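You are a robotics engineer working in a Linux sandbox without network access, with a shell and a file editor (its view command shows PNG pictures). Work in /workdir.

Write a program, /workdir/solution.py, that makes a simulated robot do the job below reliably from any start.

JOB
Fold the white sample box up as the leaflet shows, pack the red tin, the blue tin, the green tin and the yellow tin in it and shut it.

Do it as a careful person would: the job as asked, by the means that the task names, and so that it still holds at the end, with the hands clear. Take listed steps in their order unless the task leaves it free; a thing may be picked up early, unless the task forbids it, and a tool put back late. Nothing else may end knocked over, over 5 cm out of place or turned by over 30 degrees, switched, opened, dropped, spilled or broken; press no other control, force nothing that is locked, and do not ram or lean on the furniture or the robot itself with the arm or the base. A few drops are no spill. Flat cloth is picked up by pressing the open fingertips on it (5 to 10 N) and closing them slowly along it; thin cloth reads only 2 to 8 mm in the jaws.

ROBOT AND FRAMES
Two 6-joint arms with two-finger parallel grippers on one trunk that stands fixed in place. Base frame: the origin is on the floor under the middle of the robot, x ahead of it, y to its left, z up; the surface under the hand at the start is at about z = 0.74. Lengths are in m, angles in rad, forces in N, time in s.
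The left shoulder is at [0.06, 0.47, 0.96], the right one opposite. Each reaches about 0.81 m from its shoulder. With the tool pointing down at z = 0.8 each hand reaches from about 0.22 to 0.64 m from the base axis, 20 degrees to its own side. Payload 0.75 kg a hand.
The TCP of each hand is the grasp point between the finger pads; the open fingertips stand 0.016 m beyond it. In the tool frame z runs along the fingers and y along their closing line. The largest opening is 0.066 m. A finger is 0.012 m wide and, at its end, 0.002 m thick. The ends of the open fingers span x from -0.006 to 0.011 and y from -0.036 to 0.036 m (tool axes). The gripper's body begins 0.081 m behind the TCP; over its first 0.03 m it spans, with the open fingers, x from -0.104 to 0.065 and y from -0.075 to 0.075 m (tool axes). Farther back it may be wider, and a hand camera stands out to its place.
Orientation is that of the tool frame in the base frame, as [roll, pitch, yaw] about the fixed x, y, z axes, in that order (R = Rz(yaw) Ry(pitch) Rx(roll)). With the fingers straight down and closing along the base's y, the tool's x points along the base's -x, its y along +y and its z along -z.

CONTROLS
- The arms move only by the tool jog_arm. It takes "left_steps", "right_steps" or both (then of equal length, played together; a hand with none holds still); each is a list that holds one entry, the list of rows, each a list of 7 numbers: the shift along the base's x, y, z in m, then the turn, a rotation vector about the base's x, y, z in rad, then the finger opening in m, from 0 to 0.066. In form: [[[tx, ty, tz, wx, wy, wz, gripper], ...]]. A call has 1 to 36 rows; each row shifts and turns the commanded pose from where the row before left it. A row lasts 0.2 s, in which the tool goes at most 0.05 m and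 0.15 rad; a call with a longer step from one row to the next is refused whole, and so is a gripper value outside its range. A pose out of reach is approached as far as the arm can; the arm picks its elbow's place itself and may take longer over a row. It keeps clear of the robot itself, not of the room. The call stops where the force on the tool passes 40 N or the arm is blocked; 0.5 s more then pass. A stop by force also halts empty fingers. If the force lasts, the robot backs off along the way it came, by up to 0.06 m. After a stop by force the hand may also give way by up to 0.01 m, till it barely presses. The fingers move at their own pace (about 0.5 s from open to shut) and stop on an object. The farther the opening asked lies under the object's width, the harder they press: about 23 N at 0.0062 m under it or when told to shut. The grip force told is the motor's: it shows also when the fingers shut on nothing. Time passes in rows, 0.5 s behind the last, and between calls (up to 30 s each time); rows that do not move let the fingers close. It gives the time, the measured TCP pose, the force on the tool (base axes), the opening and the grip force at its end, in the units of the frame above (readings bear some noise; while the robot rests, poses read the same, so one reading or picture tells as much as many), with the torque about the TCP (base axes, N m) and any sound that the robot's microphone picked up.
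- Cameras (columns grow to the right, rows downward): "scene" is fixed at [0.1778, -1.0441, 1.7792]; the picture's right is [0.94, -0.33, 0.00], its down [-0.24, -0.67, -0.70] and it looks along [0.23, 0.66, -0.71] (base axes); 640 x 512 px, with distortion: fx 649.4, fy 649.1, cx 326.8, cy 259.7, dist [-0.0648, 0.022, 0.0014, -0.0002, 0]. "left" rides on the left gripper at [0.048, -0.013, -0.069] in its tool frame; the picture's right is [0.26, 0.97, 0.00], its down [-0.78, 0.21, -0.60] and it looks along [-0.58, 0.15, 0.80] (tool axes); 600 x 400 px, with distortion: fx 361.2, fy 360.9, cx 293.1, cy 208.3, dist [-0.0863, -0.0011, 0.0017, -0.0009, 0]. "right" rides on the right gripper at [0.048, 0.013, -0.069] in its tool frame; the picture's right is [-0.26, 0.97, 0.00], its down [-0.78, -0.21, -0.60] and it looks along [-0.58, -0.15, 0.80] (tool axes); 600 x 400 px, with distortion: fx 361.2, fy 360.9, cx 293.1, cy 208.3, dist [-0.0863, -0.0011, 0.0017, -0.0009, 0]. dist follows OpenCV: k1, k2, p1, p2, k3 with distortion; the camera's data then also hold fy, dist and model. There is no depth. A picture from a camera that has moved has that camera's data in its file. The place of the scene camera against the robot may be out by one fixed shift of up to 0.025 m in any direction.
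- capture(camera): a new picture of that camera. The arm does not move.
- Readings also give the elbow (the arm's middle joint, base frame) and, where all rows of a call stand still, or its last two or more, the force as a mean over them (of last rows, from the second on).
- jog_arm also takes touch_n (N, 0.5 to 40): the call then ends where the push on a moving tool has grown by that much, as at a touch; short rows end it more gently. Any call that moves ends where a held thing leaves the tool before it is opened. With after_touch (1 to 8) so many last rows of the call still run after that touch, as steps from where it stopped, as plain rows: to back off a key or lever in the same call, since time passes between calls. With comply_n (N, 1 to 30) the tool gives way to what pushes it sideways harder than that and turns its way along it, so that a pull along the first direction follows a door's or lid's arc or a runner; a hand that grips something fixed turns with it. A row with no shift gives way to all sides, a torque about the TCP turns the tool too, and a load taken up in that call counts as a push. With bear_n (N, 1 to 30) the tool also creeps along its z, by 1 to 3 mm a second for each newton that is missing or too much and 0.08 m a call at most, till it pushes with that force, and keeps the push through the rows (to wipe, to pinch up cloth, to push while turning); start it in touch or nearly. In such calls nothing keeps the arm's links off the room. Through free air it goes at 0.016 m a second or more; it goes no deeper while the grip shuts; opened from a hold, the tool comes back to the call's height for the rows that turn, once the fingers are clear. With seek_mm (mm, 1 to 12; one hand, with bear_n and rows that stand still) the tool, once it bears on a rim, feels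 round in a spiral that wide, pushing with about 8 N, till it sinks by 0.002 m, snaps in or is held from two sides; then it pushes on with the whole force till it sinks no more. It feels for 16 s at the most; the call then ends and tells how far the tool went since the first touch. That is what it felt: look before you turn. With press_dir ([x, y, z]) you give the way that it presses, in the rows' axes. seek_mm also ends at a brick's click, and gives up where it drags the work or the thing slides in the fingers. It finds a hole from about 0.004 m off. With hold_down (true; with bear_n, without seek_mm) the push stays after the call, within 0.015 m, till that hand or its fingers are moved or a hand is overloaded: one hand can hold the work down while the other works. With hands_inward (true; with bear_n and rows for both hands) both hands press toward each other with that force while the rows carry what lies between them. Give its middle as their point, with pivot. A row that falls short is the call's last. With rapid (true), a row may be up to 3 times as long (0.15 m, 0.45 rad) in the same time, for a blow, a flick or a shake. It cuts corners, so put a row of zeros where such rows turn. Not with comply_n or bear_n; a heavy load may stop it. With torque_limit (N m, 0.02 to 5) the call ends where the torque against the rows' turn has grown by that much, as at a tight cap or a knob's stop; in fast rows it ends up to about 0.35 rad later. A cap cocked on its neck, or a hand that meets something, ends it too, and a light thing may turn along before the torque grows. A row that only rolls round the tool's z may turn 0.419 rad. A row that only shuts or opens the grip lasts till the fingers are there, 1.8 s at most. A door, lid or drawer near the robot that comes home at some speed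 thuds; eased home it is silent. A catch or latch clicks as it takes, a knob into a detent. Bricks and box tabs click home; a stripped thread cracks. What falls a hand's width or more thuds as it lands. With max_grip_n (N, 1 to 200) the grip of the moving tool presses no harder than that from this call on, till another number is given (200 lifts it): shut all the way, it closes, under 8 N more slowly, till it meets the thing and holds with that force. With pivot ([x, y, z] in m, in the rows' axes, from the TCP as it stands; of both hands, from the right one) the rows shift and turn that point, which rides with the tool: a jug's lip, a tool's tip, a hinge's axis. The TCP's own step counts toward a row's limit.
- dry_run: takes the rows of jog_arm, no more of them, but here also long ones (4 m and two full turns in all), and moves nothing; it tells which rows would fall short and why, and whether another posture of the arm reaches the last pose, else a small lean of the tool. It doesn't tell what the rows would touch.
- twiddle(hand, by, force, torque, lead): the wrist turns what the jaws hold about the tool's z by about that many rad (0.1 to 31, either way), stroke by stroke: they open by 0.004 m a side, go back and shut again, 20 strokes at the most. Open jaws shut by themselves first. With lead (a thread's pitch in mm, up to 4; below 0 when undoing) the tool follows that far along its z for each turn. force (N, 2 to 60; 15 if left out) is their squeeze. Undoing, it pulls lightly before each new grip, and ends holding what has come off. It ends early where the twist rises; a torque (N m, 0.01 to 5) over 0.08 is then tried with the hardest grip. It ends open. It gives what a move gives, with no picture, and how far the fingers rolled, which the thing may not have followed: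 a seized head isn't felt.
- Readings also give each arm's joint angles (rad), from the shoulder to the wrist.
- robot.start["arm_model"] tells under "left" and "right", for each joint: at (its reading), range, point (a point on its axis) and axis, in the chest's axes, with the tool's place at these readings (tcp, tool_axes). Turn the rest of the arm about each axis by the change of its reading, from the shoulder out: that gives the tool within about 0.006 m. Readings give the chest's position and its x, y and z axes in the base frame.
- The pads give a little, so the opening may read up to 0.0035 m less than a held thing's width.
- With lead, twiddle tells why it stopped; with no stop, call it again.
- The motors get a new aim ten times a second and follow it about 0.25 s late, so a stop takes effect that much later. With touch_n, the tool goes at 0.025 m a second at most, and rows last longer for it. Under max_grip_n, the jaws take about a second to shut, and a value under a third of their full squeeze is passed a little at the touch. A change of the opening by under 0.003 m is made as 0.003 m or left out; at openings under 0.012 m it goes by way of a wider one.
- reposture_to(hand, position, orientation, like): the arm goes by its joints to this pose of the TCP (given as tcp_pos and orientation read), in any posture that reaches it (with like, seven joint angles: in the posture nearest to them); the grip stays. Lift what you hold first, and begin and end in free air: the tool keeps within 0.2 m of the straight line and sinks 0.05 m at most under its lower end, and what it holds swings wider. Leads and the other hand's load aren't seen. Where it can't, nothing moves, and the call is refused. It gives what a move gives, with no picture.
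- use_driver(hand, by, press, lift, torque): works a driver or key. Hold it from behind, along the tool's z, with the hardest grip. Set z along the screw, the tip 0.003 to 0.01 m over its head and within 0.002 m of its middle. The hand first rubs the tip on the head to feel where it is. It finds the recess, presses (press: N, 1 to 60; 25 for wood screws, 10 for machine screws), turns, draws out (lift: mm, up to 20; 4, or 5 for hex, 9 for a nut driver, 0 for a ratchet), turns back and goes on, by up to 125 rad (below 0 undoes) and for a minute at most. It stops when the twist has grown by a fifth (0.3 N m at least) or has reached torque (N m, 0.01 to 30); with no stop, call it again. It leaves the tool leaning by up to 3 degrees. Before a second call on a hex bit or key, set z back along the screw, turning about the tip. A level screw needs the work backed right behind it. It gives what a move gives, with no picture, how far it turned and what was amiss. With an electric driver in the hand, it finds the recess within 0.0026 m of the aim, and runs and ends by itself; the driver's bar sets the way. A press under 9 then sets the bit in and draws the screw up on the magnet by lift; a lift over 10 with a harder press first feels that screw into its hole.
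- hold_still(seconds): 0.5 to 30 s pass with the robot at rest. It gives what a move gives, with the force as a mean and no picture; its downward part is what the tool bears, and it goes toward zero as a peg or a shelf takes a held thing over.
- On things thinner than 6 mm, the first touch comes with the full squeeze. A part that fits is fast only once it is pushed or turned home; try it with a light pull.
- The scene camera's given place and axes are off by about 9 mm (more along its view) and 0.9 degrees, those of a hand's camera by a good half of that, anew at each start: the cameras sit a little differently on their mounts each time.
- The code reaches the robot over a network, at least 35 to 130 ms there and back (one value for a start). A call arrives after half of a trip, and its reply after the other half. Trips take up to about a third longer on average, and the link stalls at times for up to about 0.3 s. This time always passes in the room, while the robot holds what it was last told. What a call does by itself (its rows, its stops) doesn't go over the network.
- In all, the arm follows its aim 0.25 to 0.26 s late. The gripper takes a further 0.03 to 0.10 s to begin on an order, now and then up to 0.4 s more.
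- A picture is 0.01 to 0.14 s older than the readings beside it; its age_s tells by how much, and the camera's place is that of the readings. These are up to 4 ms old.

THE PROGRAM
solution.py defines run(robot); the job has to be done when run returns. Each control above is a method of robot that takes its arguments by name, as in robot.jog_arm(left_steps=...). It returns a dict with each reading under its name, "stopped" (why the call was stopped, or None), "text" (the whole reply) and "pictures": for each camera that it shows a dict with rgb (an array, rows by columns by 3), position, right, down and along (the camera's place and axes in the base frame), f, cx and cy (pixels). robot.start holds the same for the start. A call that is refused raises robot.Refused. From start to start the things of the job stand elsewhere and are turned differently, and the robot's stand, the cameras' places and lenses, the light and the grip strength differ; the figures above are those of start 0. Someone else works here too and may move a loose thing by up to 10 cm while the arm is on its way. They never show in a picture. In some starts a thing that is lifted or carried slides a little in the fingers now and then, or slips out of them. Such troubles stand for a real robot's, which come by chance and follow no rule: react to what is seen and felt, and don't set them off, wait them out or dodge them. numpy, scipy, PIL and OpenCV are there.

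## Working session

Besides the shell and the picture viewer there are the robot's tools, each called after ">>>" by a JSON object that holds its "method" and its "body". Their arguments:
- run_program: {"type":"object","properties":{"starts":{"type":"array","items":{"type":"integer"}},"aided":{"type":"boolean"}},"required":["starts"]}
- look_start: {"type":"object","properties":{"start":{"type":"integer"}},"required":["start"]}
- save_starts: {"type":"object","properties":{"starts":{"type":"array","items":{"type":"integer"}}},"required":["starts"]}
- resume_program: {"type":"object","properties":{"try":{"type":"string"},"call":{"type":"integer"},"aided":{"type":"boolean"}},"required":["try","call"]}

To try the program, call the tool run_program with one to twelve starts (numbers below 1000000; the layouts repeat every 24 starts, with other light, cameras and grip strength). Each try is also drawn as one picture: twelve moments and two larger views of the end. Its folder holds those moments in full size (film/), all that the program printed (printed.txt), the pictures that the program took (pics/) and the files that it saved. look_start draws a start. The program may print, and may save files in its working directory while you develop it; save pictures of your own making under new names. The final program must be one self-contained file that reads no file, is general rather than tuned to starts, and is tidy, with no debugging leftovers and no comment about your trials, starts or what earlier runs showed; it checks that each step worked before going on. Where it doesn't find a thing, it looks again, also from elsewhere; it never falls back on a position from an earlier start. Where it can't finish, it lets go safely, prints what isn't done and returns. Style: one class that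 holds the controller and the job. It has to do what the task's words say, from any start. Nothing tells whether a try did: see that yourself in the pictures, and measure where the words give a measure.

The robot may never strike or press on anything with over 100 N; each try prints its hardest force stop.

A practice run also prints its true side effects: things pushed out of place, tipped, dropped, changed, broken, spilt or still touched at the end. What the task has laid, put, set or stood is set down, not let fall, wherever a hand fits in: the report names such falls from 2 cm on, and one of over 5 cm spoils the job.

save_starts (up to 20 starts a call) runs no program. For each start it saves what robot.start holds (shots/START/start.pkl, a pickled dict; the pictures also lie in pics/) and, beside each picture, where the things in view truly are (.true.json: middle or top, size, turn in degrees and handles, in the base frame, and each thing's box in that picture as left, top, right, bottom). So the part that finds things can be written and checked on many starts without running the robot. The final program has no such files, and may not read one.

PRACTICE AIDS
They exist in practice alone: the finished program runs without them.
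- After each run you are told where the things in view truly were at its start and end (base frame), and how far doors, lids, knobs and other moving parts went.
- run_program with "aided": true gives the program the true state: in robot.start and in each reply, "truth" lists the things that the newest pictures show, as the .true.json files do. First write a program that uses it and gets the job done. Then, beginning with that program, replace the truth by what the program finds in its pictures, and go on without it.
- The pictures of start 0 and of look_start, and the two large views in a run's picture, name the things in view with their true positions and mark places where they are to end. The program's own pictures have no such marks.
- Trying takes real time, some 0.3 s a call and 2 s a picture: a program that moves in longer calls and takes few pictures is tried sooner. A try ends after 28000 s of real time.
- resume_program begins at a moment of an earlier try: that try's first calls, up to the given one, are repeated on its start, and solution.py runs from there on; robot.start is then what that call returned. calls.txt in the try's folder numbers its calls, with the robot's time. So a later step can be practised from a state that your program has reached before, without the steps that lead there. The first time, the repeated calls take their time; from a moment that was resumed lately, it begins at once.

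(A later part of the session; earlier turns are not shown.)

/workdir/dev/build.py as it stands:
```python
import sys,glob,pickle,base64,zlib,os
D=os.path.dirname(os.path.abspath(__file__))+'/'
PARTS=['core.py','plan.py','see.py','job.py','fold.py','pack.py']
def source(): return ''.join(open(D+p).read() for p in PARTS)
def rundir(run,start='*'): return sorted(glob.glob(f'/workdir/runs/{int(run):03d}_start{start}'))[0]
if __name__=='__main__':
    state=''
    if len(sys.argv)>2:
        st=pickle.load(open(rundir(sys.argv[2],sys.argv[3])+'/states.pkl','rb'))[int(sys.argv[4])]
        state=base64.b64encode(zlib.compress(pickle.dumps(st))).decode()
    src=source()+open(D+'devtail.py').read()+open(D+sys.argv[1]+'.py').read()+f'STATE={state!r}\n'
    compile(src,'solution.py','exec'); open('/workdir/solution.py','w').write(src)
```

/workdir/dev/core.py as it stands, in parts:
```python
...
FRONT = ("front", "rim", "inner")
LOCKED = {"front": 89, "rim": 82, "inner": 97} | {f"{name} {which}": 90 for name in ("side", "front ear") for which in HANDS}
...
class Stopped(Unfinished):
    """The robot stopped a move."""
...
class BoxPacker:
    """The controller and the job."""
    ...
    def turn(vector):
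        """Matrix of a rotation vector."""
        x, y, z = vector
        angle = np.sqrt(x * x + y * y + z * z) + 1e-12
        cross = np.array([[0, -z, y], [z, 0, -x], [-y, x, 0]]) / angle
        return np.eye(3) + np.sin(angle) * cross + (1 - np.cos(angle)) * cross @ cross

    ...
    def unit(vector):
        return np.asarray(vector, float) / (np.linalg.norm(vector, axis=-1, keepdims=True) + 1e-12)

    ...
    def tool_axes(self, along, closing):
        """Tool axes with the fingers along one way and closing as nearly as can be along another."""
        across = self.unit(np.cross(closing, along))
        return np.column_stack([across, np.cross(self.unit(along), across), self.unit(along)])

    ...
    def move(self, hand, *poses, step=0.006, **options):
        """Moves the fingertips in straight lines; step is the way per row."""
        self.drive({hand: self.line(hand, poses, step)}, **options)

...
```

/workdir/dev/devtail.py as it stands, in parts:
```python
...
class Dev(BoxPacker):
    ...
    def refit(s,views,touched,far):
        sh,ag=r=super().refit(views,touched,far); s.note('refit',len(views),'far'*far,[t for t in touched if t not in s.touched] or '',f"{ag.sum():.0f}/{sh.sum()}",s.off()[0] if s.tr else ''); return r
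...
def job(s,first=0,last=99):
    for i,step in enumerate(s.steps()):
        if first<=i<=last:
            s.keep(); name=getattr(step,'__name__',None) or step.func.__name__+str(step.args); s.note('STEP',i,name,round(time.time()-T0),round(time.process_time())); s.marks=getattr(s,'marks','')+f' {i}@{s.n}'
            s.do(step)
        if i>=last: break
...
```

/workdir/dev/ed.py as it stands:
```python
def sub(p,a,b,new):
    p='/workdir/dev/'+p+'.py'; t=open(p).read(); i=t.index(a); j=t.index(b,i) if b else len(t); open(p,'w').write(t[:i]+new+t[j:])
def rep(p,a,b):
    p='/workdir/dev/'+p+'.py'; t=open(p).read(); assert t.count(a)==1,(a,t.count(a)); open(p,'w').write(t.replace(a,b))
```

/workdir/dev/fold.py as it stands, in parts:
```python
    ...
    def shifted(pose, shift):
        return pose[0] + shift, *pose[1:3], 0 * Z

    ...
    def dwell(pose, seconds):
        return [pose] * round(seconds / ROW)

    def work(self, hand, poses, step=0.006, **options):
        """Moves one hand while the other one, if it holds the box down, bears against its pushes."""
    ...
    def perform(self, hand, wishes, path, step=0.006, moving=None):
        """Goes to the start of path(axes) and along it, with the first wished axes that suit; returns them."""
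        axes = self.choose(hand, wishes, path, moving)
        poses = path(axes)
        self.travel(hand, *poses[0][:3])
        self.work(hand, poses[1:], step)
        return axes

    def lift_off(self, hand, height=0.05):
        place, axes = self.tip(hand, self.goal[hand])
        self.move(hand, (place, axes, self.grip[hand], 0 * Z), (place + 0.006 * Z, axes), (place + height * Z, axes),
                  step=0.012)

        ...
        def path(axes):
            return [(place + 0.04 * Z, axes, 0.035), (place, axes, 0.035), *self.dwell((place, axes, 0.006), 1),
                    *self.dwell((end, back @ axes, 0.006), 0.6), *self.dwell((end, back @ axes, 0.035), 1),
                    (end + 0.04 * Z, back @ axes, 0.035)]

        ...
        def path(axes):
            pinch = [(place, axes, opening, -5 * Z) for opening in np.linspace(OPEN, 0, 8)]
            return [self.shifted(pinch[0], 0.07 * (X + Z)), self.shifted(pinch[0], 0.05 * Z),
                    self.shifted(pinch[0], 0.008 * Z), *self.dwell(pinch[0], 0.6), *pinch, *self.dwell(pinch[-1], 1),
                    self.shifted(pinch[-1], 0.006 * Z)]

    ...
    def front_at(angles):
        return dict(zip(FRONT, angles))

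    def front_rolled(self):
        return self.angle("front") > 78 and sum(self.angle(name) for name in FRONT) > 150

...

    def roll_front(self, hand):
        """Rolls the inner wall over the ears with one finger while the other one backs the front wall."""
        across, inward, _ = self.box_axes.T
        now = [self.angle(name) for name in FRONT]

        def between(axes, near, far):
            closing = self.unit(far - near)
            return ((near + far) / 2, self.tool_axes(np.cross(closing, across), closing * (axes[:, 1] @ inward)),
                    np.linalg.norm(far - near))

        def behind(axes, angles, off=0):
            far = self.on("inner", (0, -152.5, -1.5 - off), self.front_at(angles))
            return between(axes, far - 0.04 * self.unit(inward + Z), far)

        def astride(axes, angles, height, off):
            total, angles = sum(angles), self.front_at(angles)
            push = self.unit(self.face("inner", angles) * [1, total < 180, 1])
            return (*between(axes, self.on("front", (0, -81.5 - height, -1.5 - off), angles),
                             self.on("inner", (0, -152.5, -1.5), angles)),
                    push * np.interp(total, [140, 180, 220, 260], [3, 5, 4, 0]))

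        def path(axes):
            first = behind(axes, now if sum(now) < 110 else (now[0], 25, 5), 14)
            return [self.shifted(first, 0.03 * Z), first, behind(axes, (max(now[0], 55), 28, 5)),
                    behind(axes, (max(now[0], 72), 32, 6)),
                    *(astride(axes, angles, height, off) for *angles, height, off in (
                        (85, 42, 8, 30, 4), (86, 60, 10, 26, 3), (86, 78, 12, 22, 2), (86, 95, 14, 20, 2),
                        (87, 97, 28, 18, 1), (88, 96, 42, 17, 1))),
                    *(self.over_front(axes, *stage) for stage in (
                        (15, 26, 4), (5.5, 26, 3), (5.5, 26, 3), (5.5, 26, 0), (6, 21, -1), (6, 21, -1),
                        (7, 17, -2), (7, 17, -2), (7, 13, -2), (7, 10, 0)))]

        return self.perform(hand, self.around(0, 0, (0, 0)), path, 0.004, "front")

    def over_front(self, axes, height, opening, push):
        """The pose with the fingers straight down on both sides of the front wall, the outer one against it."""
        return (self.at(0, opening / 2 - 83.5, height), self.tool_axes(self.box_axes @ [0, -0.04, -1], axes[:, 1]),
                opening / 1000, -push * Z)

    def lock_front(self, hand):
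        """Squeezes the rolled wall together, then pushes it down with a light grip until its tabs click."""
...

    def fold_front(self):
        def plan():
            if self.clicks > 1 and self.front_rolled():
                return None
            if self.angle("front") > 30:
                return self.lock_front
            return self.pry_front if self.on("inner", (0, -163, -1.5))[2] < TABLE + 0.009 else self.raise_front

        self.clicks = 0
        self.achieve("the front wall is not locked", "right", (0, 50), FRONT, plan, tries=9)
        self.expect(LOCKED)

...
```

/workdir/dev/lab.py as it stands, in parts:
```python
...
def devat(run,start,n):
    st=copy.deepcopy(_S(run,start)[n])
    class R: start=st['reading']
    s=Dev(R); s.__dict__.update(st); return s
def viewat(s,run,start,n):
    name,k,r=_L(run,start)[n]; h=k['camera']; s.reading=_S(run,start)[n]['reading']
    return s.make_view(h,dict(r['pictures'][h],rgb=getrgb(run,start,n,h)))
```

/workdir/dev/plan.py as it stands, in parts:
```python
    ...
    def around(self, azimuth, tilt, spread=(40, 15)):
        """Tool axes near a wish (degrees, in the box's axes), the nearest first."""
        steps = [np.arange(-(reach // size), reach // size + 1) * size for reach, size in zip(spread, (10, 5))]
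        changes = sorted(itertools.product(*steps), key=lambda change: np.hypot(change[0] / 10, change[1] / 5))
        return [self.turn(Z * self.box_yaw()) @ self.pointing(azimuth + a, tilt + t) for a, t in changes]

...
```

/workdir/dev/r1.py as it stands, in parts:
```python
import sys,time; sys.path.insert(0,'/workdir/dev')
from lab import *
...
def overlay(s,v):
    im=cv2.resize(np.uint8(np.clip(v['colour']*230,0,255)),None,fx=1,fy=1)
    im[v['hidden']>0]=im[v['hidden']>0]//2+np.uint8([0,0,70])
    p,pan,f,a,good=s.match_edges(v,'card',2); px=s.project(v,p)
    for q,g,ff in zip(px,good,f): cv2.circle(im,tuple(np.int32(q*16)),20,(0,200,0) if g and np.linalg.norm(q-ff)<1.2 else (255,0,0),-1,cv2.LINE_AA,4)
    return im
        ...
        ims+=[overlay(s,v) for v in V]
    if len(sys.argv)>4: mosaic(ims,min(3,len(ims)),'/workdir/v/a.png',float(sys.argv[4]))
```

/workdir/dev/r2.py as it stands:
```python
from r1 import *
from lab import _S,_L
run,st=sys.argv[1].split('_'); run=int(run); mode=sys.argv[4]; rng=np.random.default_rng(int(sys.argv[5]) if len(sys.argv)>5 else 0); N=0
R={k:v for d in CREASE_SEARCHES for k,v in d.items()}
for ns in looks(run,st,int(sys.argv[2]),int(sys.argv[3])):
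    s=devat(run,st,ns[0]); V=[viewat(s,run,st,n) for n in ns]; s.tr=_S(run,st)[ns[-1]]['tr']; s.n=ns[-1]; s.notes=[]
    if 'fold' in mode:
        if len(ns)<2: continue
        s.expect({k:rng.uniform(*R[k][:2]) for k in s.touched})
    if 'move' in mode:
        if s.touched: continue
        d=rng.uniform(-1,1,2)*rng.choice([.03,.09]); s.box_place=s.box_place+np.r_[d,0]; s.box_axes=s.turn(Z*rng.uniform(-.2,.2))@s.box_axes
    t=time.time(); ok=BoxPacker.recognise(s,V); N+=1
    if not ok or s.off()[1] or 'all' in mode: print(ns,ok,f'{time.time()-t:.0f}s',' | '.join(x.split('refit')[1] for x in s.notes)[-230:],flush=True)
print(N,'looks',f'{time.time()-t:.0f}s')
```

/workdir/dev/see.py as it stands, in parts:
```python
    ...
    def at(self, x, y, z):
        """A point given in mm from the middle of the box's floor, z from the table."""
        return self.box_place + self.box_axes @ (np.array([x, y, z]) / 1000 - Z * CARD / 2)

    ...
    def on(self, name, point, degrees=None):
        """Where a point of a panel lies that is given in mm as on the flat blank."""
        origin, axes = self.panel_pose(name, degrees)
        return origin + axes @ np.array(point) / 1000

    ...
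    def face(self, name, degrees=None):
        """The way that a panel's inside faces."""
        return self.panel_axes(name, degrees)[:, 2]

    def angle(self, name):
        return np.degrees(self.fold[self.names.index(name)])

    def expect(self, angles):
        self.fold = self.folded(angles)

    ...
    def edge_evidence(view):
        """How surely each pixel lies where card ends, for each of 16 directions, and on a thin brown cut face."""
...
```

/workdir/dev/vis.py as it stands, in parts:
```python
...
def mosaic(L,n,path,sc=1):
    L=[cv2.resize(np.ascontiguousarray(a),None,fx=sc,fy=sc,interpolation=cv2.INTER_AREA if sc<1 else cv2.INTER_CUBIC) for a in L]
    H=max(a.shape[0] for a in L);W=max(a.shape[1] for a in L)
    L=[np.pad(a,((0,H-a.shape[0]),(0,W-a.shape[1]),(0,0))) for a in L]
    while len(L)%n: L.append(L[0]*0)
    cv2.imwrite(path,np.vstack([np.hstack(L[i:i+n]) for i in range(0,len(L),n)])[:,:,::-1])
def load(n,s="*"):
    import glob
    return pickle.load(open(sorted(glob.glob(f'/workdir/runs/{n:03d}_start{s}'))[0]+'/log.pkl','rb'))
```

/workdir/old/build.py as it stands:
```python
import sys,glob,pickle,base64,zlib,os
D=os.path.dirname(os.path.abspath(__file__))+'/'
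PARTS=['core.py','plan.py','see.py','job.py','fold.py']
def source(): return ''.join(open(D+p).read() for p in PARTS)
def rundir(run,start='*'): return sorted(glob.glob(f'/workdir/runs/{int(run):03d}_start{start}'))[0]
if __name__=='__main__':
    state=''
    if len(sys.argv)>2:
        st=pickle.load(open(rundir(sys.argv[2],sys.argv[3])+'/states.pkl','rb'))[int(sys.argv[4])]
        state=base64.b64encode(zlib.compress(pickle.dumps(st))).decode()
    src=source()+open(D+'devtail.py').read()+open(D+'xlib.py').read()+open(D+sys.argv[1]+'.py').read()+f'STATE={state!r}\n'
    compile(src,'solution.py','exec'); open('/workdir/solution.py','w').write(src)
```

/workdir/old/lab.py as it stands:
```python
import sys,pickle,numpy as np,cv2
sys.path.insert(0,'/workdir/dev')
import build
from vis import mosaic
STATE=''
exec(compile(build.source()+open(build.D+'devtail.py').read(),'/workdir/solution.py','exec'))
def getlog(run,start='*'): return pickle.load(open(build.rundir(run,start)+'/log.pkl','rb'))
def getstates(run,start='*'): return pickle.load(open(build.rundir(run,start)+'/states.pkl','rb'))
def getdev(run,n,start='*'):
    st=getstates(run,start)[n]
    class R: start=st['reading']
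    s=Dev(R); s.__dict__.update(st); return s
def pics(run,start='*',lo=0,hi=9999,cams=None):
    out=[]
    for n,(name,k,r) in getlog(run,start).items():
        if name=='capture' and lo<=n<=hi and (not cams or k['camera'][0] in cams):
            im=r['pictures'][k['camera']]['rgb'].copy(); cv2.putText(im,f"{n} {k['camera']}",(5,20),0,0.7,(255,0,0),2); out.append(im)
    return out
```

```bash
cd /workdir; sed -n '/def make_view/,/def sight_blank/p' dev/see.py | head -260
```

```text
    def make_view(self, hand, picture):
        """A hand camera's picture with its true pose, how white and how like card it is, and what the hands hide."""
        view = dict(picture, hand=hand, q=self.joints(hand), pose=self.camera(hand),
                    opening=self.reading[hand + "_grip_width"])
        rgb = picture["rgb"].astype(np.float32)
        white = cv2.GaussianBlur(rgb.min(2), (0, 0), 0.7)
        white /= np.percentile(white, 97)
        rgb = cv2.GaussianBlur(rgb, (0, 0), 0.7)
        bright = rgb[white > 0.6]
        rgb /= np.median(bright[np.argsort(bright[:, 0] / bright[:, 2])[:len(bright) // 5]], axis=0)
        rgb /= np.percentile(rgb.min(2), 97)
        pale = np.minimum(rgb[..., 2] / (rgb[..., 0] + 0.01), 1.1)
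        dark = cv2.morphologyEx(np.uint8(rgb.max(2) < 0.5) & self.hands_mask(view), cv2.MORPH_OPEN, np.ones((7, 7)))
        return dict(view, colour=rgb, white=white, pale=pale, card=np.sqrt(rgb.min(2)) * pale ** 2,
                    hidden=cv2.dilate(dark, np.ones((11, 11))))

    def hands_mask(self, view):
        """Roughly where the hands and the other forearm show in a view."""
        other = OTHER[view["hand"]]
        place, axes = self.tip(view["hand"], view["q"])
        own = self.hand_points((place, axes * [1.4, 1, 1]), view["opening"] - 0.008)[0]
        fingers, body = self.hand_points(self.tip(other), self.grip[other])
        forearm = np.linspace(*self.links(other, self.joints(other))[:2], 7)[:, None] + 0.06 * np.r_[[X, Y, Z, -X, -Y, -Z]]
        mask = np.zeros(view["rgb"].shape[:2], np.uint8)
        for part in (own[::2], own[1::2], fingers[::2], fingers[1::2], body[::3], body[1::3], body[2::3], *forearm):
            part = part[(part - view["pose"][0]) @ view["pose"][1][:, 2] > 0.005]
            if len(part):
                cv2.fillConvexPoly(mask, cv2.convexHull(np.int32(self.project(view, part))), 1)
        return cv2.dilate(mask, np.ones((25, 25)))

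    def edges(self, view, chosen=slice(None), fold=None, shift=0 * Z):
        """Chosen points on the box's edges in a view; fold and shift may hold many sets of angles and shifts.

        Returns their places and pixels, the ways in which the card ends, if they show, and if its cut face does.
        """
        fold = self.fold if fold is None else fold
        origins, axes = self.panels(fold)
        origins, eye = origins + shift[..., None, :], view["pose"][0]
        panel, beside, flat = self.edge_panel[chosen], self.edge_beside[chosen], self.edge_point[chosen]
        own = axes[..., panel, :, :]
        points = origins[..., panel, :] + np.einsum("...ij,...j->...i", own, flat)
        out, normal = np.einsum("...ij,...j->...i", own, self.edge_out[chosen]), own[..., 2] * np.sign(flat[:, 2:])
        cut, face = ((self.unit(eye - points) * way).sum(-1) for way in (out, normal))
        bent = np.abs(fold[..., np.maximum(panel, beside)]) * (panel != beside)
        points = points + out * np.minimum(bent, 1.6)[..., None] * CARD / 8  # a crease bulges
        outline = (bent > 0.7) & (((eye - origins) * axes[..., 2]).sum(-1) > 0)[..., beside]
        shows = np.where(panel == beside, (face > 0.2) | (cut > 0.5), (face > 0.1) & outline)
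        faint = (panel == beside) & (cut < 0.3)  # such an edge does not show against other card
        for other in range(len(self.names)):
            origin, frame = origins[..., other, None, :], axes[..., other, :, :]
            near, far = np.broadcast_arrays((eye - origin) @ frame, (points - origin) @ frame)
            depth = near[..., 2] / (near[..., 2] - far[..., 2] + 1e-12)
            met = shows & (depth > 0) & (depth < 1 + faint) & (panel != other) & (beside != other)
            shows[met] = self.outside(other, near[met] + (far[met] - near[met]) * depth[met, None]) > 0.001
        pixels = self.project(view, points)
        across = self.unit(self.project(view, points + 1e-4 * np.cross(normal, out)) - pixels)[..., ::-1] * [1, -1]
        off = self.project(view, points + 1e-4 * np.where(cut[..., None] > 0.3, -normal, out)) - pixels
        shows &= np.all((pixels > 4) & (pixels < np.array(view["hidden"].shape[::-1]) - 5), axis=-1)
        shows[shows] = view["hidden"][tuple(np.int32(pixels[shows] + 0.5).T[::-1])] == 0
        return points, pixels, across * np.sign((off * across).sum(-1, keepdims=True)), shows, cut > 0.7

    def match_edges(self, view, image, reach, chosen=slice(None)):
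        """Pairs the edge points that show with the nearest ends of card in one of a view's images.

        Returns their places, panels, the pixels found, the ways across the edges, and whether each was found.
        """
        points, pixels, across, shows, _ = self.edges(view, chosen)
        offsets = np.arange(-reach - 2, reach + 2.01, 0.5)
        spots = pixels[:, None] + offsets[:, None] * across[:, None]
        profile = np.mean([self.pick(view[image], spots + aside * across[:, None, ::-1] * [1, -1])
                           for aside in (-2, 0, 2)], axis=0)[shows]
        clear = (self.pick(view["hidden"], spots, 1) == 0)[shows]
        offsets, drop = offsets[2:-2], (profile[:, :-4] - profile[:, 4:]) * clear[:, 4:]
        peak = (drop >= np.roll(drop, 1, 1)) & (drop > np.roll(drop, -1, 1)) & (np.abs(offsets) <= reach)
        merit = (peak & (drop > 0.04)) * np.minimum(drop, 0.15) * np.exp(-0.5 * (offsets / reach) ** 2)
        best = merit.argmax(1)
        before, here, after = (drop[np.arange(len(best)), best + k] for k in (-1, 0, 1))
        offset = offsets[best] + np.clip(0.25 * (before - after) / (before - 2 * here + after - 1e-9), -1, 1)
        return (points[shows], self.edge_panel[chosen][shows], pixels[shows] + offset[:, None] * across[shows],
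                across[shows], merit.max(1) > 0)

    def edge_misses(self, view, points, panel, found, across):
        """By how many pixels edge points miss, and how that changes with the camera, the box and its creases."""
        origins, axes = self.panels()
        pixels = self.project(view, points)
        slope = np.stack([((self.project(view, points + 1e-5 * way) - pixels) * across).sum(1) / 1e-5
                          for way in (X, Y, Z)], 1)
        box = [slope, np.cross(points - self.box_place, slope)]
        for k, (point, axis) in list(enumerate(self.creases))[1:]:
            lever = points - origins[k] - axes[k] @ point
            box.append(np.cross(lever, slope) @ (axes[k] @ axis) * self.carries[k, panel])
        return (((pixels - found) * across).sum(1), -np.c_[slope, np.cross(points - view["pose"][0], slope)],
                np.column_stack(box))

    def fit_box(self, views, image, reaches, shift, lift, bend=0, slack=0, chosen=slice(None)):
        """Fits the box's pose and creases, and the cameras' poses, to some views.

        shift, lift and bend say how far the box may have slid, risen and folded (m, m, rad per crease), slack how
        far a camera may lie off (m). Returns for each panel how many of its edge points show, and how many agree.
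        """
        size = 5 + len(self.names)
        spread = np.r_[shift, shift, lift, lift * 8, lift * 8, shift * 8, np.broadcast_to(bend, self.fold.shape)[1:],
                       np.tile(np.repeat([slack, 5 * slack], 3), len(views))] + 1e-7
        total = np.zeros(len(spread))
        for view, astray in zip(views, total[size:].reshape(-1, 2, 3)):
            place, axes = self.camera(view["hand"], view["q"])
            astray[:] = view["pose"][0] - place, self.turn_vector(view["pose"][1] @ axes.T)
        for reach in reaches:
            parts = []
            for number, view in enumerate(views):
                *match, good = self.match_edges(view, image, reach, chosen)
                miss, camera, box = self.edge_misses(view, *match)
                parts.append((match[1], good, miss, np.c_[box, np.kron(np.eye(len(views))[number], camera)]))
            panel, good, miss, jacobian = map(np.concatenate, zip(*parts))
            step = np.zeros(len(spread))
            for scale in np.maximum(reach / np.array([2.0, 3.0, 4.0, 5.0]), 0.8):
                weight = good * 0.2 / scale ** 2 / (1 + ((miss + jacobian @ step) / scale) ** 2) ** 2
                step = -np.linalg.solve(jacobian.T @ (weight[:, None] * jacobian) + np.diag(spread ** -2.0),
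                                        jacobian.T @ (weight * miss) + total / spread ** 2)
            total += step
            self.box_place, self.box_axes = self.box_place + step[:3], self.turn(step[3:6]) @ self.box_axes
            self.fold = self.fold + np.r_[0, step[6:size]]
            for view, (move, twist) in zip(views, step[size:].reshape(-1, 2, 3)):
                view["pose"] = (view["pose"][0] + move, self.turn(twist) @ view["pose"][1])
        agrees = good & (np.abs(miss + jacobian @ step) < 1.2)
        return [np.bincount(panel, count, len(self.names)) for count in (None, agrees)]

    @staticmethod
    def edge_evidence(view):
        """How surely each pixel lies where card ends, for each of 16 directions, and on a thin brown cut face."""
        x, y = np.meshgrid(np.arange(-7, 8.0), np.arange(-7, 8.0))
        drops = []
        for angle in np.arange(16) * np.pi / 8:
            across, along = x * np.cos(angle) + y * np.sin(angle), y * np.cos(angle) - x * np.sin(angle)
            kernel = -across * np.exp(-0.5 * (across ** 2 + (along / 2.5) ** 2))
            drops.append(cv2.filter2D(view["card"], -1, 2 * kernel / np.abs(kernel).sum()))
        drops = np.array(drops)
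        beside_card = cv2.dilate(cv2.blur(view["card"], (3, 3)), np.ones((7, 7))) > 0.45
        brown = cv2.morphologyEx(cv2.blur(view["pale"], (3, 3)), cv2.MORPH_BLACKHAT, np.ones((11, 11)))
        return np.clip(np.r_[drops * (drops > 0.85 * drops.max(0)) * beside_card, [1.5 * brown]] / 0.12 - 0.25, 0, 1)

    def support(self, view, chosen, folds, shifts, blur):
        """How well a view bears out the chosen edge points for each of many sets of angles and shifts."""
        evidence = np.array([cv2.dilate(layer, np.ones((blur, blur))) for layer in view["evidence"]])
        scores = []
        for part in np.array_split(np.arange(len(folds)), len(folds) * len(chosen) // 30000 + 1):
            _, pixels, across, shows, cut = self.edges(view, chosen, folds[part], shifts[part])
            column, row = np.int32(pixels[shows] + 0.5).T
            direction = np.int32(np.round(np.arctan2(*across[shows].T[::-1]) * 8 / np.pi))
            found = evidence[direction % 16, row, column] * np.where(cut[shows], evidence[16, row, column], 1)
            scores.append(np.bincount(np.nonzero(shows)[0], found - 0.4, len(part)))
        return np.concatenate(scores)

    def search(self, views, chosen, ranges, blur=3):
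        """Tries all combinations of some creases' angles (degrees) and shifts "x" and "y" (mm), and takes the best."""
        grids = np.meshgrid(*(np.arange(low, high + 0.1, step) for low, high, step in ranges.values()))
        folds, shifts = np.tile(self.fold, (grids[0].size, 1)), np.zeros((grids[0].size, 3))
        for name, grid in zip(ranges, grids):
            if name in self.names:
                folds[:, self.names.index(name)] = np.radians(grid.ravel())
            else:
                shifts[:, "xy".index(name)] = grid.ravel() / 1000
        for every, kept in ((7, 60), (1, 1)):
            support = sum(self.support(view, np.flatnonzero(chosen)[::every], folds, shifts, blur) for view in views)
            best = np.argsort(5 * np.abs(folds - self.fold).sum(1) - every * support)[:kept]
            folds, shifts = folds[best], shifts[best]
        self.box_place, self.box_axes = self.box_place + shifts[0], self.box_axes @ self.turn(Z * folds[0, 0])
        self.fold = np.r_[0, folds[0, 1:]]

    def carried(self, names):
        """Which panels move with those named."""
        return self.carries[[self.names.index(name) for name in names]].any(0)

    def refit(self, views, touched, far):
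        """Fits the box to some views: its place, near or far from where it was, and the creases that were touched."""
        firm = ~self.carried(touched)[self.edge_panel]
        self.box_place, self.box_axes = np.r_[self.box_place[:2], TABLE + CARD / 2], self.turn(Z * self.box_yaw())
        for view in views:
            view["pose"] = self.camera(view["hand"], view["q"])
        if far:
            self.expect(dict.fromkeys(touched, 0))
            self.search(views, firm, {"x": (-120, 120, 8), "y": (-120, 120, 8), "floor": (-45, 45, 3)}, 11)
        self.search(views, firm, {"x": (-15, 15, 3), "y": (-15, 15, 3), "floor": (-6, 6, 1.2)})
        self.fit_box(views, "card", (6, 4, 3), 0.01, 0.0005, 0.01, 0.001, firm)
        for ranges in CREASE_SEARCHES:
            if set(ranges) & set(touched):
                later = [name for name in touched if self.names.index(name) > self.names.index([*ranges][-1])]
                self.search(views, ~self.carried(later)[self.edge_panel], ranges)
        bend = np.where([name in touched for name in self.names], 0.25, 0.05)
        return self.fit_box(views, "card", (6, 4, 3, 2, 2), 0.005, 0.0005, bend, 0.001)

    def recognise(self, views):
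        """Fits the box to some views, ever more freely, and keeps the best fit; returns whether that is a good one."""
        best = before = (0, self.box_place, self.box_axes, self.fold)
        for view in views:
            view["evidence"] = self.edge_evidence(view)
        for touched, far in dict.fromkeys([((), False), (self.touched, False), (self.touched, True)]):
            if far and best[0]:
                break
            _, self.box_place, self.box_axes, self.fold = before
            for handicap in (20, 35):
                showing, agreeing = self.refit(views, touched, far)
                merit = agreeing.sum() - 0.7 * showing.sum() - handicap
                if merit > best[0]:
                    best = merit, self.box_place, self.box_axes, self.fold
                amiss = tuple(itertools.compress(self.names, agreeing + 8 < 0.5 * showing))
                if "floor" in amiss or set(amiss) <= set(self.touched):
                    break
                touched, far = touched + amiss, False
        _, self.box_place, self.box_axes, self.fold = best
        return best[0] > 0

    def find_blank(self, view, yaws):
        """Searches the whole table for the flat blank; returns how well its shape matches."""
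        cell = 0.004
        xs, ys = np.meshgrid(np.arange(-0.1, 1.0, cell), np.arange(-0.55, 0.6, cell))
        pixels = self.project(view, np.stack([xs, ys, np.full_like(xs, TABLE + CARD)], -1))
        seen = self.pick(view["hidden"], pixels, 1) == 0
        pale = self.pick(view["pale"], pixels)
        bright = seen & (self.pick(view["white"], pixels) > 0.5)
        if bright.sum() < 500:
            return 0.0
        limit = cv2.threshold(np.uint8(pale[bright] * 200), 0, 1, cv2.THRESH_OTSU)[0] / 200
        evidence = np.float32(np.where(bright & (pale > limit), 1, -1) * seen)
        best = (0.0,)
        for yaw in yaws:
            shape = np.zeros((171, 171), np.uint8)
            for outline in self.outlines:
                corners = outline @ self.turn(Z * yaw)[:2, :2].T / cell + 85
                cv2.fillPoly(shape, [np.round(corners * 16).astype(np.int32)], 1, shift=4)
            pattern = 2 * np.float32(shape) - cv2.dilate(shape, np.ones((9, 9)))
            _, score, _, (column, row) = cv2.minMaxLoc(cv2.matchTemplate(evidence, pattern, cv2.TM_CCORR))
            best = max(best, (score / np.abs(pattern).sum(), xs[0, column + 85], ys[row + 85, 0], yaw))
        if best[0] > 0:
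            self.box_place = np.array([best[1], best[2], TABLE + CARD / 2])
            self.box_axes = self.turn(Z * best[3])
        return best[0]

    def find_cloth(self, views):
        """Places beyond the blank that all views show blue, and how far each lies from the blank."""
        xs, ys = np.meshgrid(np.arange(0.45, 0.8, 0.004), np.arange(-0.15, 0.25, 0.004))
        places = np.stack([xs, ys, np.full_like(xs, TABLE + CARD)], -1)
        blue, seen = np.zeros((2, *xs.shape))
        for view in views:
            colours = self.pick(cv2.GaussianBlur(view["colour"], (0, 0), 1.3), self.project(view, places))
            lit = colours.max(2) > 0.3
            blue += lit & (colours[..., 2] > 1.4 * colours[..., 0])
            seen += lit
        places = places[(blue > 1) & (blue > 0.75 * seen)]
        flat = self.in_box(places) / 1000
        return places, np.min([self.outside(panel, flat) for panel in range(len(self.names))], axis=0)

    # ------------------------------------------------------------------ calibration

    def fit_mount(self, hand, views):
        """Finds the camera's place on the hand from the outline of the open fingers."""
        shade = np.max([view["rgb"].max(2) for view in views], axis=0).astype(np.float32)
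        shade = cv2.GaussianBlur(shade / np.percentile(shade, 80), (0, 0), 0.7)
        points, along = [], []
        for side in (1, -1):
```

```bash
cd /workdir; cat > /tmp/e.py <<'E'
import sys; sys.path.insert(0,'/workdir/dev')
from r1 import *
ims=[]
for st,ns in(('8',[271,273]),('10',[266,268])):
    s=devat(51,st,ns[0]); V=[viewat(s,51,st,n) for n in ns]; [v.update(evidence=s.edge_evidence(v)) for v in V]; f=s.fold.copy()
    for T in((),s.touched):
        s.fold=f.copy(); sh,ag=BoxPacker.refit(s,V,T,False); print(st,T,[(n,int(a),b) for n,a,b in zip(s.names,ag,sh) if b],[round(s.angle(k)) for k in FRONT])
        if st=='8' or T: ims+=[overlay(s,v) for v in V]
mosaic(ims,2,'/workdir/v/a.png',1.2)
E
python3 /tmp/e.py
```

```text
8 () [('side right', 132, np.int64(133)), ('side left', 79, np.int64(83)), ('front ear right', 0, np.int64(1)), ('front ear left', 0, np.int64(4)), ('back ear right', 37, np.int64(44)), ('back ear left', 26, np.int64(29)), ('front', 76, np.int64(99)), ('rim', 26, np.int64(77)), ('back', 0, np.int64(1)), ('lid', 3, np.int64(3)), ('wing right', 59, np.int64(61)), ('wing left', 17, np.int64(18)), ('flap', 2, np.int64(2))] [87, 82, 97]
8 ('front', 'rim', 'inner') [('side right', 133, np.int64(133)), ('side left', 77, np.int64(83)), ('front ear right', 0, np.int64(1)), ('front ear left', 0, np.int64(9)), ('back ear right', 36, np.int64(44)), ('back ear left', 26, np.int64(29)), ('front', 36, np.int64(42)), ('rim', 0, np.int64(1)), ('inner', 1, np.int64(1)), ('back', 0, np.int64(1)), ('lid', 3, np.int64(3)), ('wing right', 59, np.int64(61)), ('wing left', 17, np.int64(18)), ('flap', 2, np.int64(2))] [77, 61, 70]
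10 () [('side right', 129, np.int64(135)), ('side left', 64, np.int64(70)), ('front ear right', 1, np.int64(1)), ('front ear left', 1, np.int64(3)), ('back ear right', 40, np.int64(44)), ('back ear left', 23, np.int64(25)), ('front', 1, np.int64(107)), ('rim', 0, np.int64(80)), ('lid', 1, np.int64(1)), ('wing right', 53, np.int64(55)), ('wing left', 18, np.int64(19)), ('flap', 1, np.int64(1))] [89, 82, 97]
10 ('front', 'rim', 'inner') [('floor', 0, np.int64(1)), ('side right', 127, np.int64(129)), ('side left', 64, np.int64(71)), ('front ear left', 1, np.int64(10)), ('back ear right', 41, np.int64(44)), ('back ear left', 23, np.int64(25)), ('front', 7, np.int64(15)), ('rim', 74, np.int64(75)), ('inner', 7, np.int64(8)), ('lid', 1, np.int64(1)), ('wing right', 53, np.int64(55)), ('wing left', 18, np.int64(19)), ('flap', 0, np.int64(1))] [52, 64, 45]
```

View /workdir/v/a.png

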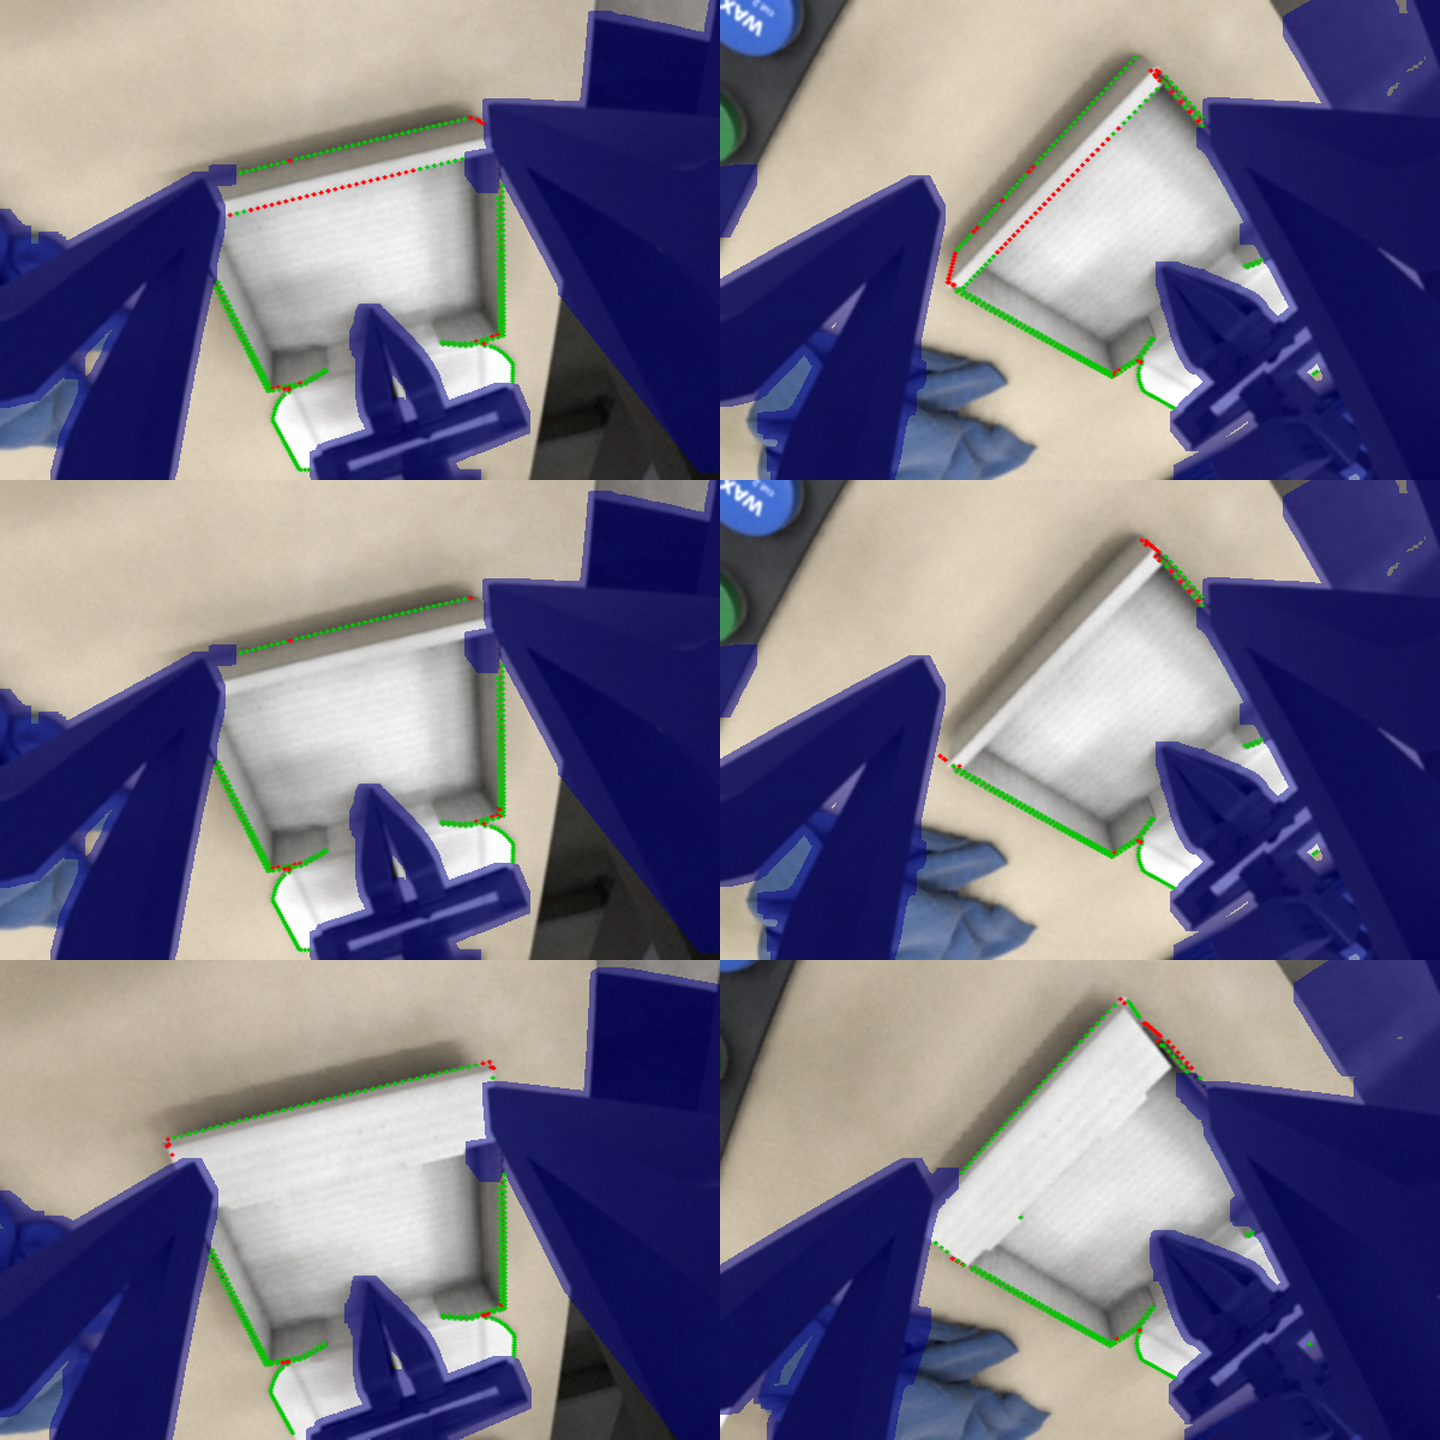

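```bash
cd /workdir; python3 - <<'E'
import sys; sys.path.insert(0,'dev')
from ed import *
rep('see',"""        shows = np.where(panel == beside, (face > 0.2) | (cut > 0.5), (face > 0.1) & outline)
        faint = (panel == beside) & (cut < 0.3)  # such an edge does not show against other card
""","""        lit = (bent > 1.1) & (normal[..., 2] > 0.8)  # a face turned up is brighter than the wall under it
        shows = np.where(panel == beside, (face > 0.2) | (cut > 0.5), (face > 0.1) & (outline | lit))
        faint = np.where(panel == beside, cut < 0.3, outline)  # such an edge does not show against other card
""")
sub('fold',"    def roll_front(self, hand):","    def fold_front(self):",'''    def roll_front(self, hand):
        """Rolls the inner wall over the ears with one finger while the other one backs the front wall."""
        across, inward, _ = self.box_axes.T
        front, *roll = [self.angle(name) for name in FRONT]

        def between(axes, near, far):
            closing = self.unit(far - near)
            return ((near + far) / 2, self.tool_axes(np.cross(closing, across), closing * (axes[:, 1] @ inward)),
                    np.linalg.norm(far - near))

        def behind(axes, angles, off=0):
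            far = self.on("inner", (0, -152.5, -1.5 - off), self.front_at(angles))
            return between(axes, far - 0.04 * self.unit(inward + Z), far)

        def gaping(axes, angle, off):
            near = self.on("front", (0, -104, -1.5 - off), angle)
            return between(axes, near, near + 0.06 * self.unit(inward + 0.84 * Z))

        def astride(axes, angles, height, off):
            total, angles = sum(angles), self.front_at(angles)
            push = self.unit(self.face("inner", angles) * [1, total < 180, 1])
            return (*between(axes, self.on("front", (0, -81.5 - height, -1.5 - off), angles),
                             self.on("inner", (0, -152.5, -1.5), angles)),
                    push * np.interp(total, [140, 180, 220, 260], [3, 5, 4, 0]))

        def approach(axes):
            if sum(roll) > 65:
                first = gaping(axes, min(front, 50), 8)
                return [self.shifted(first, -0.04 * first[1][:, 2]), first, gaping(axes, 70, 2), gaping(axes, 86, 1)]
            first = behind(axes, (front, *roll), 14)
            return [self.shifted(first, 0.03 * Z), first, behind(axes, (max(front, 55), 28, 5)),
                    behind(axes, (max(front, 72), 32, 6))]

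        def path(axes):
            return [*approach(axes),
                    *(astride(axes, angles, height, off) for *angles, height, off in (
                        (85, 42, 8, 30, 4), (86, 60, 10, 26, 3), (86, 78, 12, 22, 2), (86, 95, 14, 20, 2),
                        (87, 97, 28, 18, 1), (88, 96, 42, 17, 1)) if sum(angles[1:]) > min(sum(roll) - 20, 100)),
                    *(self.over_front(axes, *stage) for stage in (
                        (15, 26, 4), (5.5, 26, 3), (5.5, 26, 3), (5.5, 26, 0), (6, 21, -1), (6, 21, -1),
                        (7, 17, -2), (7, 17, -2), (7, 13, -2), (7, 10, 0)))]

        return self.perform(hand, self.around(0, 0, (0, 0)), path, 0.004, "front")

    def over_front(self, axes, height, opening, push):
        """The pose with the fingers straight down on both sides of the front wall, the outer one against it."""
        return (self.at(0, opening / 2 - 83.5, height), self.tool_axes(self.box_axes @ [0, -0.04, -1], axes[:, 1]),
                opening / 1000, -push * Z)

    def rocking(self, axes, height, force):
        """Poses that pinch the front wall and rock along it, so that the card can slip between the fingers."""
        place, axes = self.over_front(axes, height, 10, 0)[:2]
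        return [(place, self.turn(angle * self.box_axes[:, 1]) @ axes, 0, force)
                for angle in (0, 0, 0, 0.12, 0.12, -0.12, -0.12, 0, 0)]

    def squeeze_front(self, hand, axes):
        """Squeezes the rolled wall together, with a new grip lower down while it sticks; returns whether it is."""
        self.work(hand, self.dwell(self.rocking(axes, 7, 0 * Z)[0], 2.4))
        for pull in (2, 4, 6, 8, None):
            width = 1000 * self.reading[hand + "_grip_width"]
            if width < 9.5 or pull is None:
                return width < 9.5
            self.work(hand, [*self.dwell(self.over_front(axes, 4, width + 5, 3), 1.2),
                             *self.dwell(self.rocking(axes, 5, Z)[0], 1),
                             *2 * self.rocking(axes, 5, pull * (0.5 * Z - self.box_axes[:, 1]))])

    def lock_front(self, hand):
        """Squeezes the rolled wall together, then pushes it down with a light grip until its tabs click."""
        if not self.front_rolled():
            axes = self.roll_front(hand)
        else:
            axes = self.perform(hand, self.around(0, 0, (0, 0)), lambda axes: [
                self.shifted(self.over_front(axes, height, 50, 0), -0.006 * self.box_axes[:, 1]) for height in (60, 7)])
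        self.expect(LOCKED if self.squeeze_front(hand, axes) else self.front_at((51, 55, 55)))
        try:
            self.move(hand, self.rocking(axes, 7, -4 * Z)[0], rest=2, max_grip_n=5)
            for push in (8, 11, 14):
                if self.clicks < 2:
                    self.move(hand, *self.rocking(axes, 3, -push * Z))
        finally:
            self.move(hand, *self.dwell(self.over_front(axes, 7, 15, 0), 0.8), self.over_front(axes, 16, 15, 0),
                      max_grip_n=200)
        self.move(hand, *self.dwell((*self.over_front(axes, 16, 10, 0)[:2], 0.03), 0.6))
        self.lift_off(hand)

''')
E
cat > dev/xa.py <<'E'
def exp(s):
    global CHEAT,MAXSTOP; CHEAT=True; MAXSTOP=6
    mode=int(abs(s.reading['left_tcp_pos'][0])*1e4)%4; print('mode',mode)
    plain=s.squeeze_front; done=[]
    def squeeze(hand,axes):
        if done or mode==0: return plain(hand,axes)
        done.append(1)
        if mode==3:
            s.move(hand,*s.dwell(s.over_front(axes,7,34,0),1)); s.lift_off(hand); s.expect(s.front_at((51,55,55))); raise Stopped('test')
        s.move(hand,s.over_front(axes,7,10,0),max_grip_n=12 if mode==1 else 15); return plain(hand,axes)
    s.squeeze_front=squeeze
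    job(s)
E
python3 dev/build.py xa; (for k in 1 10 12; do python3 dev/fake.py $k 2>&1 | grep -e why -e Unf -e '!!' -e Error -e == -e mode -e LETGO; done) > /tmp/f.txt & 
(for r in "51_8 236 480" "51_10 240 400" "51_6 280 320" "51_9 275 295" "51_20 340 430"; do python3 dev/r2.py $r none; done) 2>&1 | cut -c1-250; wait; cat /tmp/f.txt; python3 - <<'E'
import pickle
print({k:int(abs(pickle.load(open(f'/workdir/shots/{k}/start.pkl','rb'))['left_tcp_pos'][0])*1e4)%4 for k in range(24)})
E
```

```text
31 looks 2s
[314] True 1s  1   355/397 d[0, 0] -0.2 inner=166/178
[339] True 1s  1   345/391 d[0, 0] -0.1 inner=164/177
[374] True 1s  1   349/388 d[0, 0] -0.3 inner=165/177
24 looks 1s
[300, 302] True 5s  2   352/669 d[-2, 0] -0.1 feR=86/90 feL=85/90 *front=47/89 *inner=70/268 |  2   499/535 d[-1, 1] -0.1 feR=86/90 feL=84/90 *front=80/89 *inner=176/268
3 looks 1s
3 looks 1s
[356, 358] True 5s  2   352/378 d[-1, -1] -0.3 feL=90/87 *front=54/51 |  2   491/533 d[-1, -1] -0.4 feL=90/87 *inner=162/147
[366, 368] True 5s  2   417/452 d[-1, 0] 0.1 feL=90/87 *inner=148/152 |  2   485/526 d[-1, -1] 0.0 feL=90/87 *inner=166/152
[392] False 8s  1   302/418 d[0, -1] -0.1 inner=157/154 |  1 far  302/418 d[0, -1] -0.1 inner=157/154
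[406] True 1s  1   251/260 d[1, 0] -0.1 front=56/50 inner=155/138
[417, 419] True 28s 86 *inner=194/189 |  2   154/354 d[-4, 57] 0.1 *front=71/86 *inner=192/189 |  2  ['back ear right', 'back ear left'] 163/340 d[-3, 54] 0.0 beR=-1/83 beL=68/84 *front=72/86 |  2 far  360/388 d[0, 0] -0.1 *front=55/86 *inner=152/189
[424] True 2s  1   248/317 d[0, -1] -0.1 front=85/53 inner=187/155 |  1  ['inner'] 368/422 d[0, -1] -0.1 front=70/53
10 looks 2s
mode 1
==  0@0 1@33 2@36 3@95 4@111 5@120 6@144 7@161 8@180 9@190 10@209 11@219 12@257 13@292 14@310 15@327 16@337 17@340 18@358 19@375 20@393 21@411 22@435 436 1266
mode 1
==  0@0 1@34 2@36 3@95 4@111 5@120 6@144 7@161 8@180 9@190 10@209 11@219 12@257 13@292 14@310 15@327 16@337 17@340 18@358 19@375 20@393 21@411 22@435 436 1264
mode 3
==  0@0 1@35 2@37 3@96 4@112 5@121 6@145 7@162 8@181 9@191 10@210 11@220 12@267 13@302 14@320 15@337 16@347 17@350 18@368 19@385 20@403 21@421 22@445 446 1294
{0: 1, 1: 1, 2: 3, 3: 3, 4: 2, 5: 1, 6: 0, 7: 1, 8: 0, 9: 1, 10: 1, 11: 0, 12: 3, 13: 2, 14: 1, 15: 2, 16: 0, 17: 1, 18: 0, 19: 3, 20: 1, 21: 1, 22: 1, 23: 0}
```

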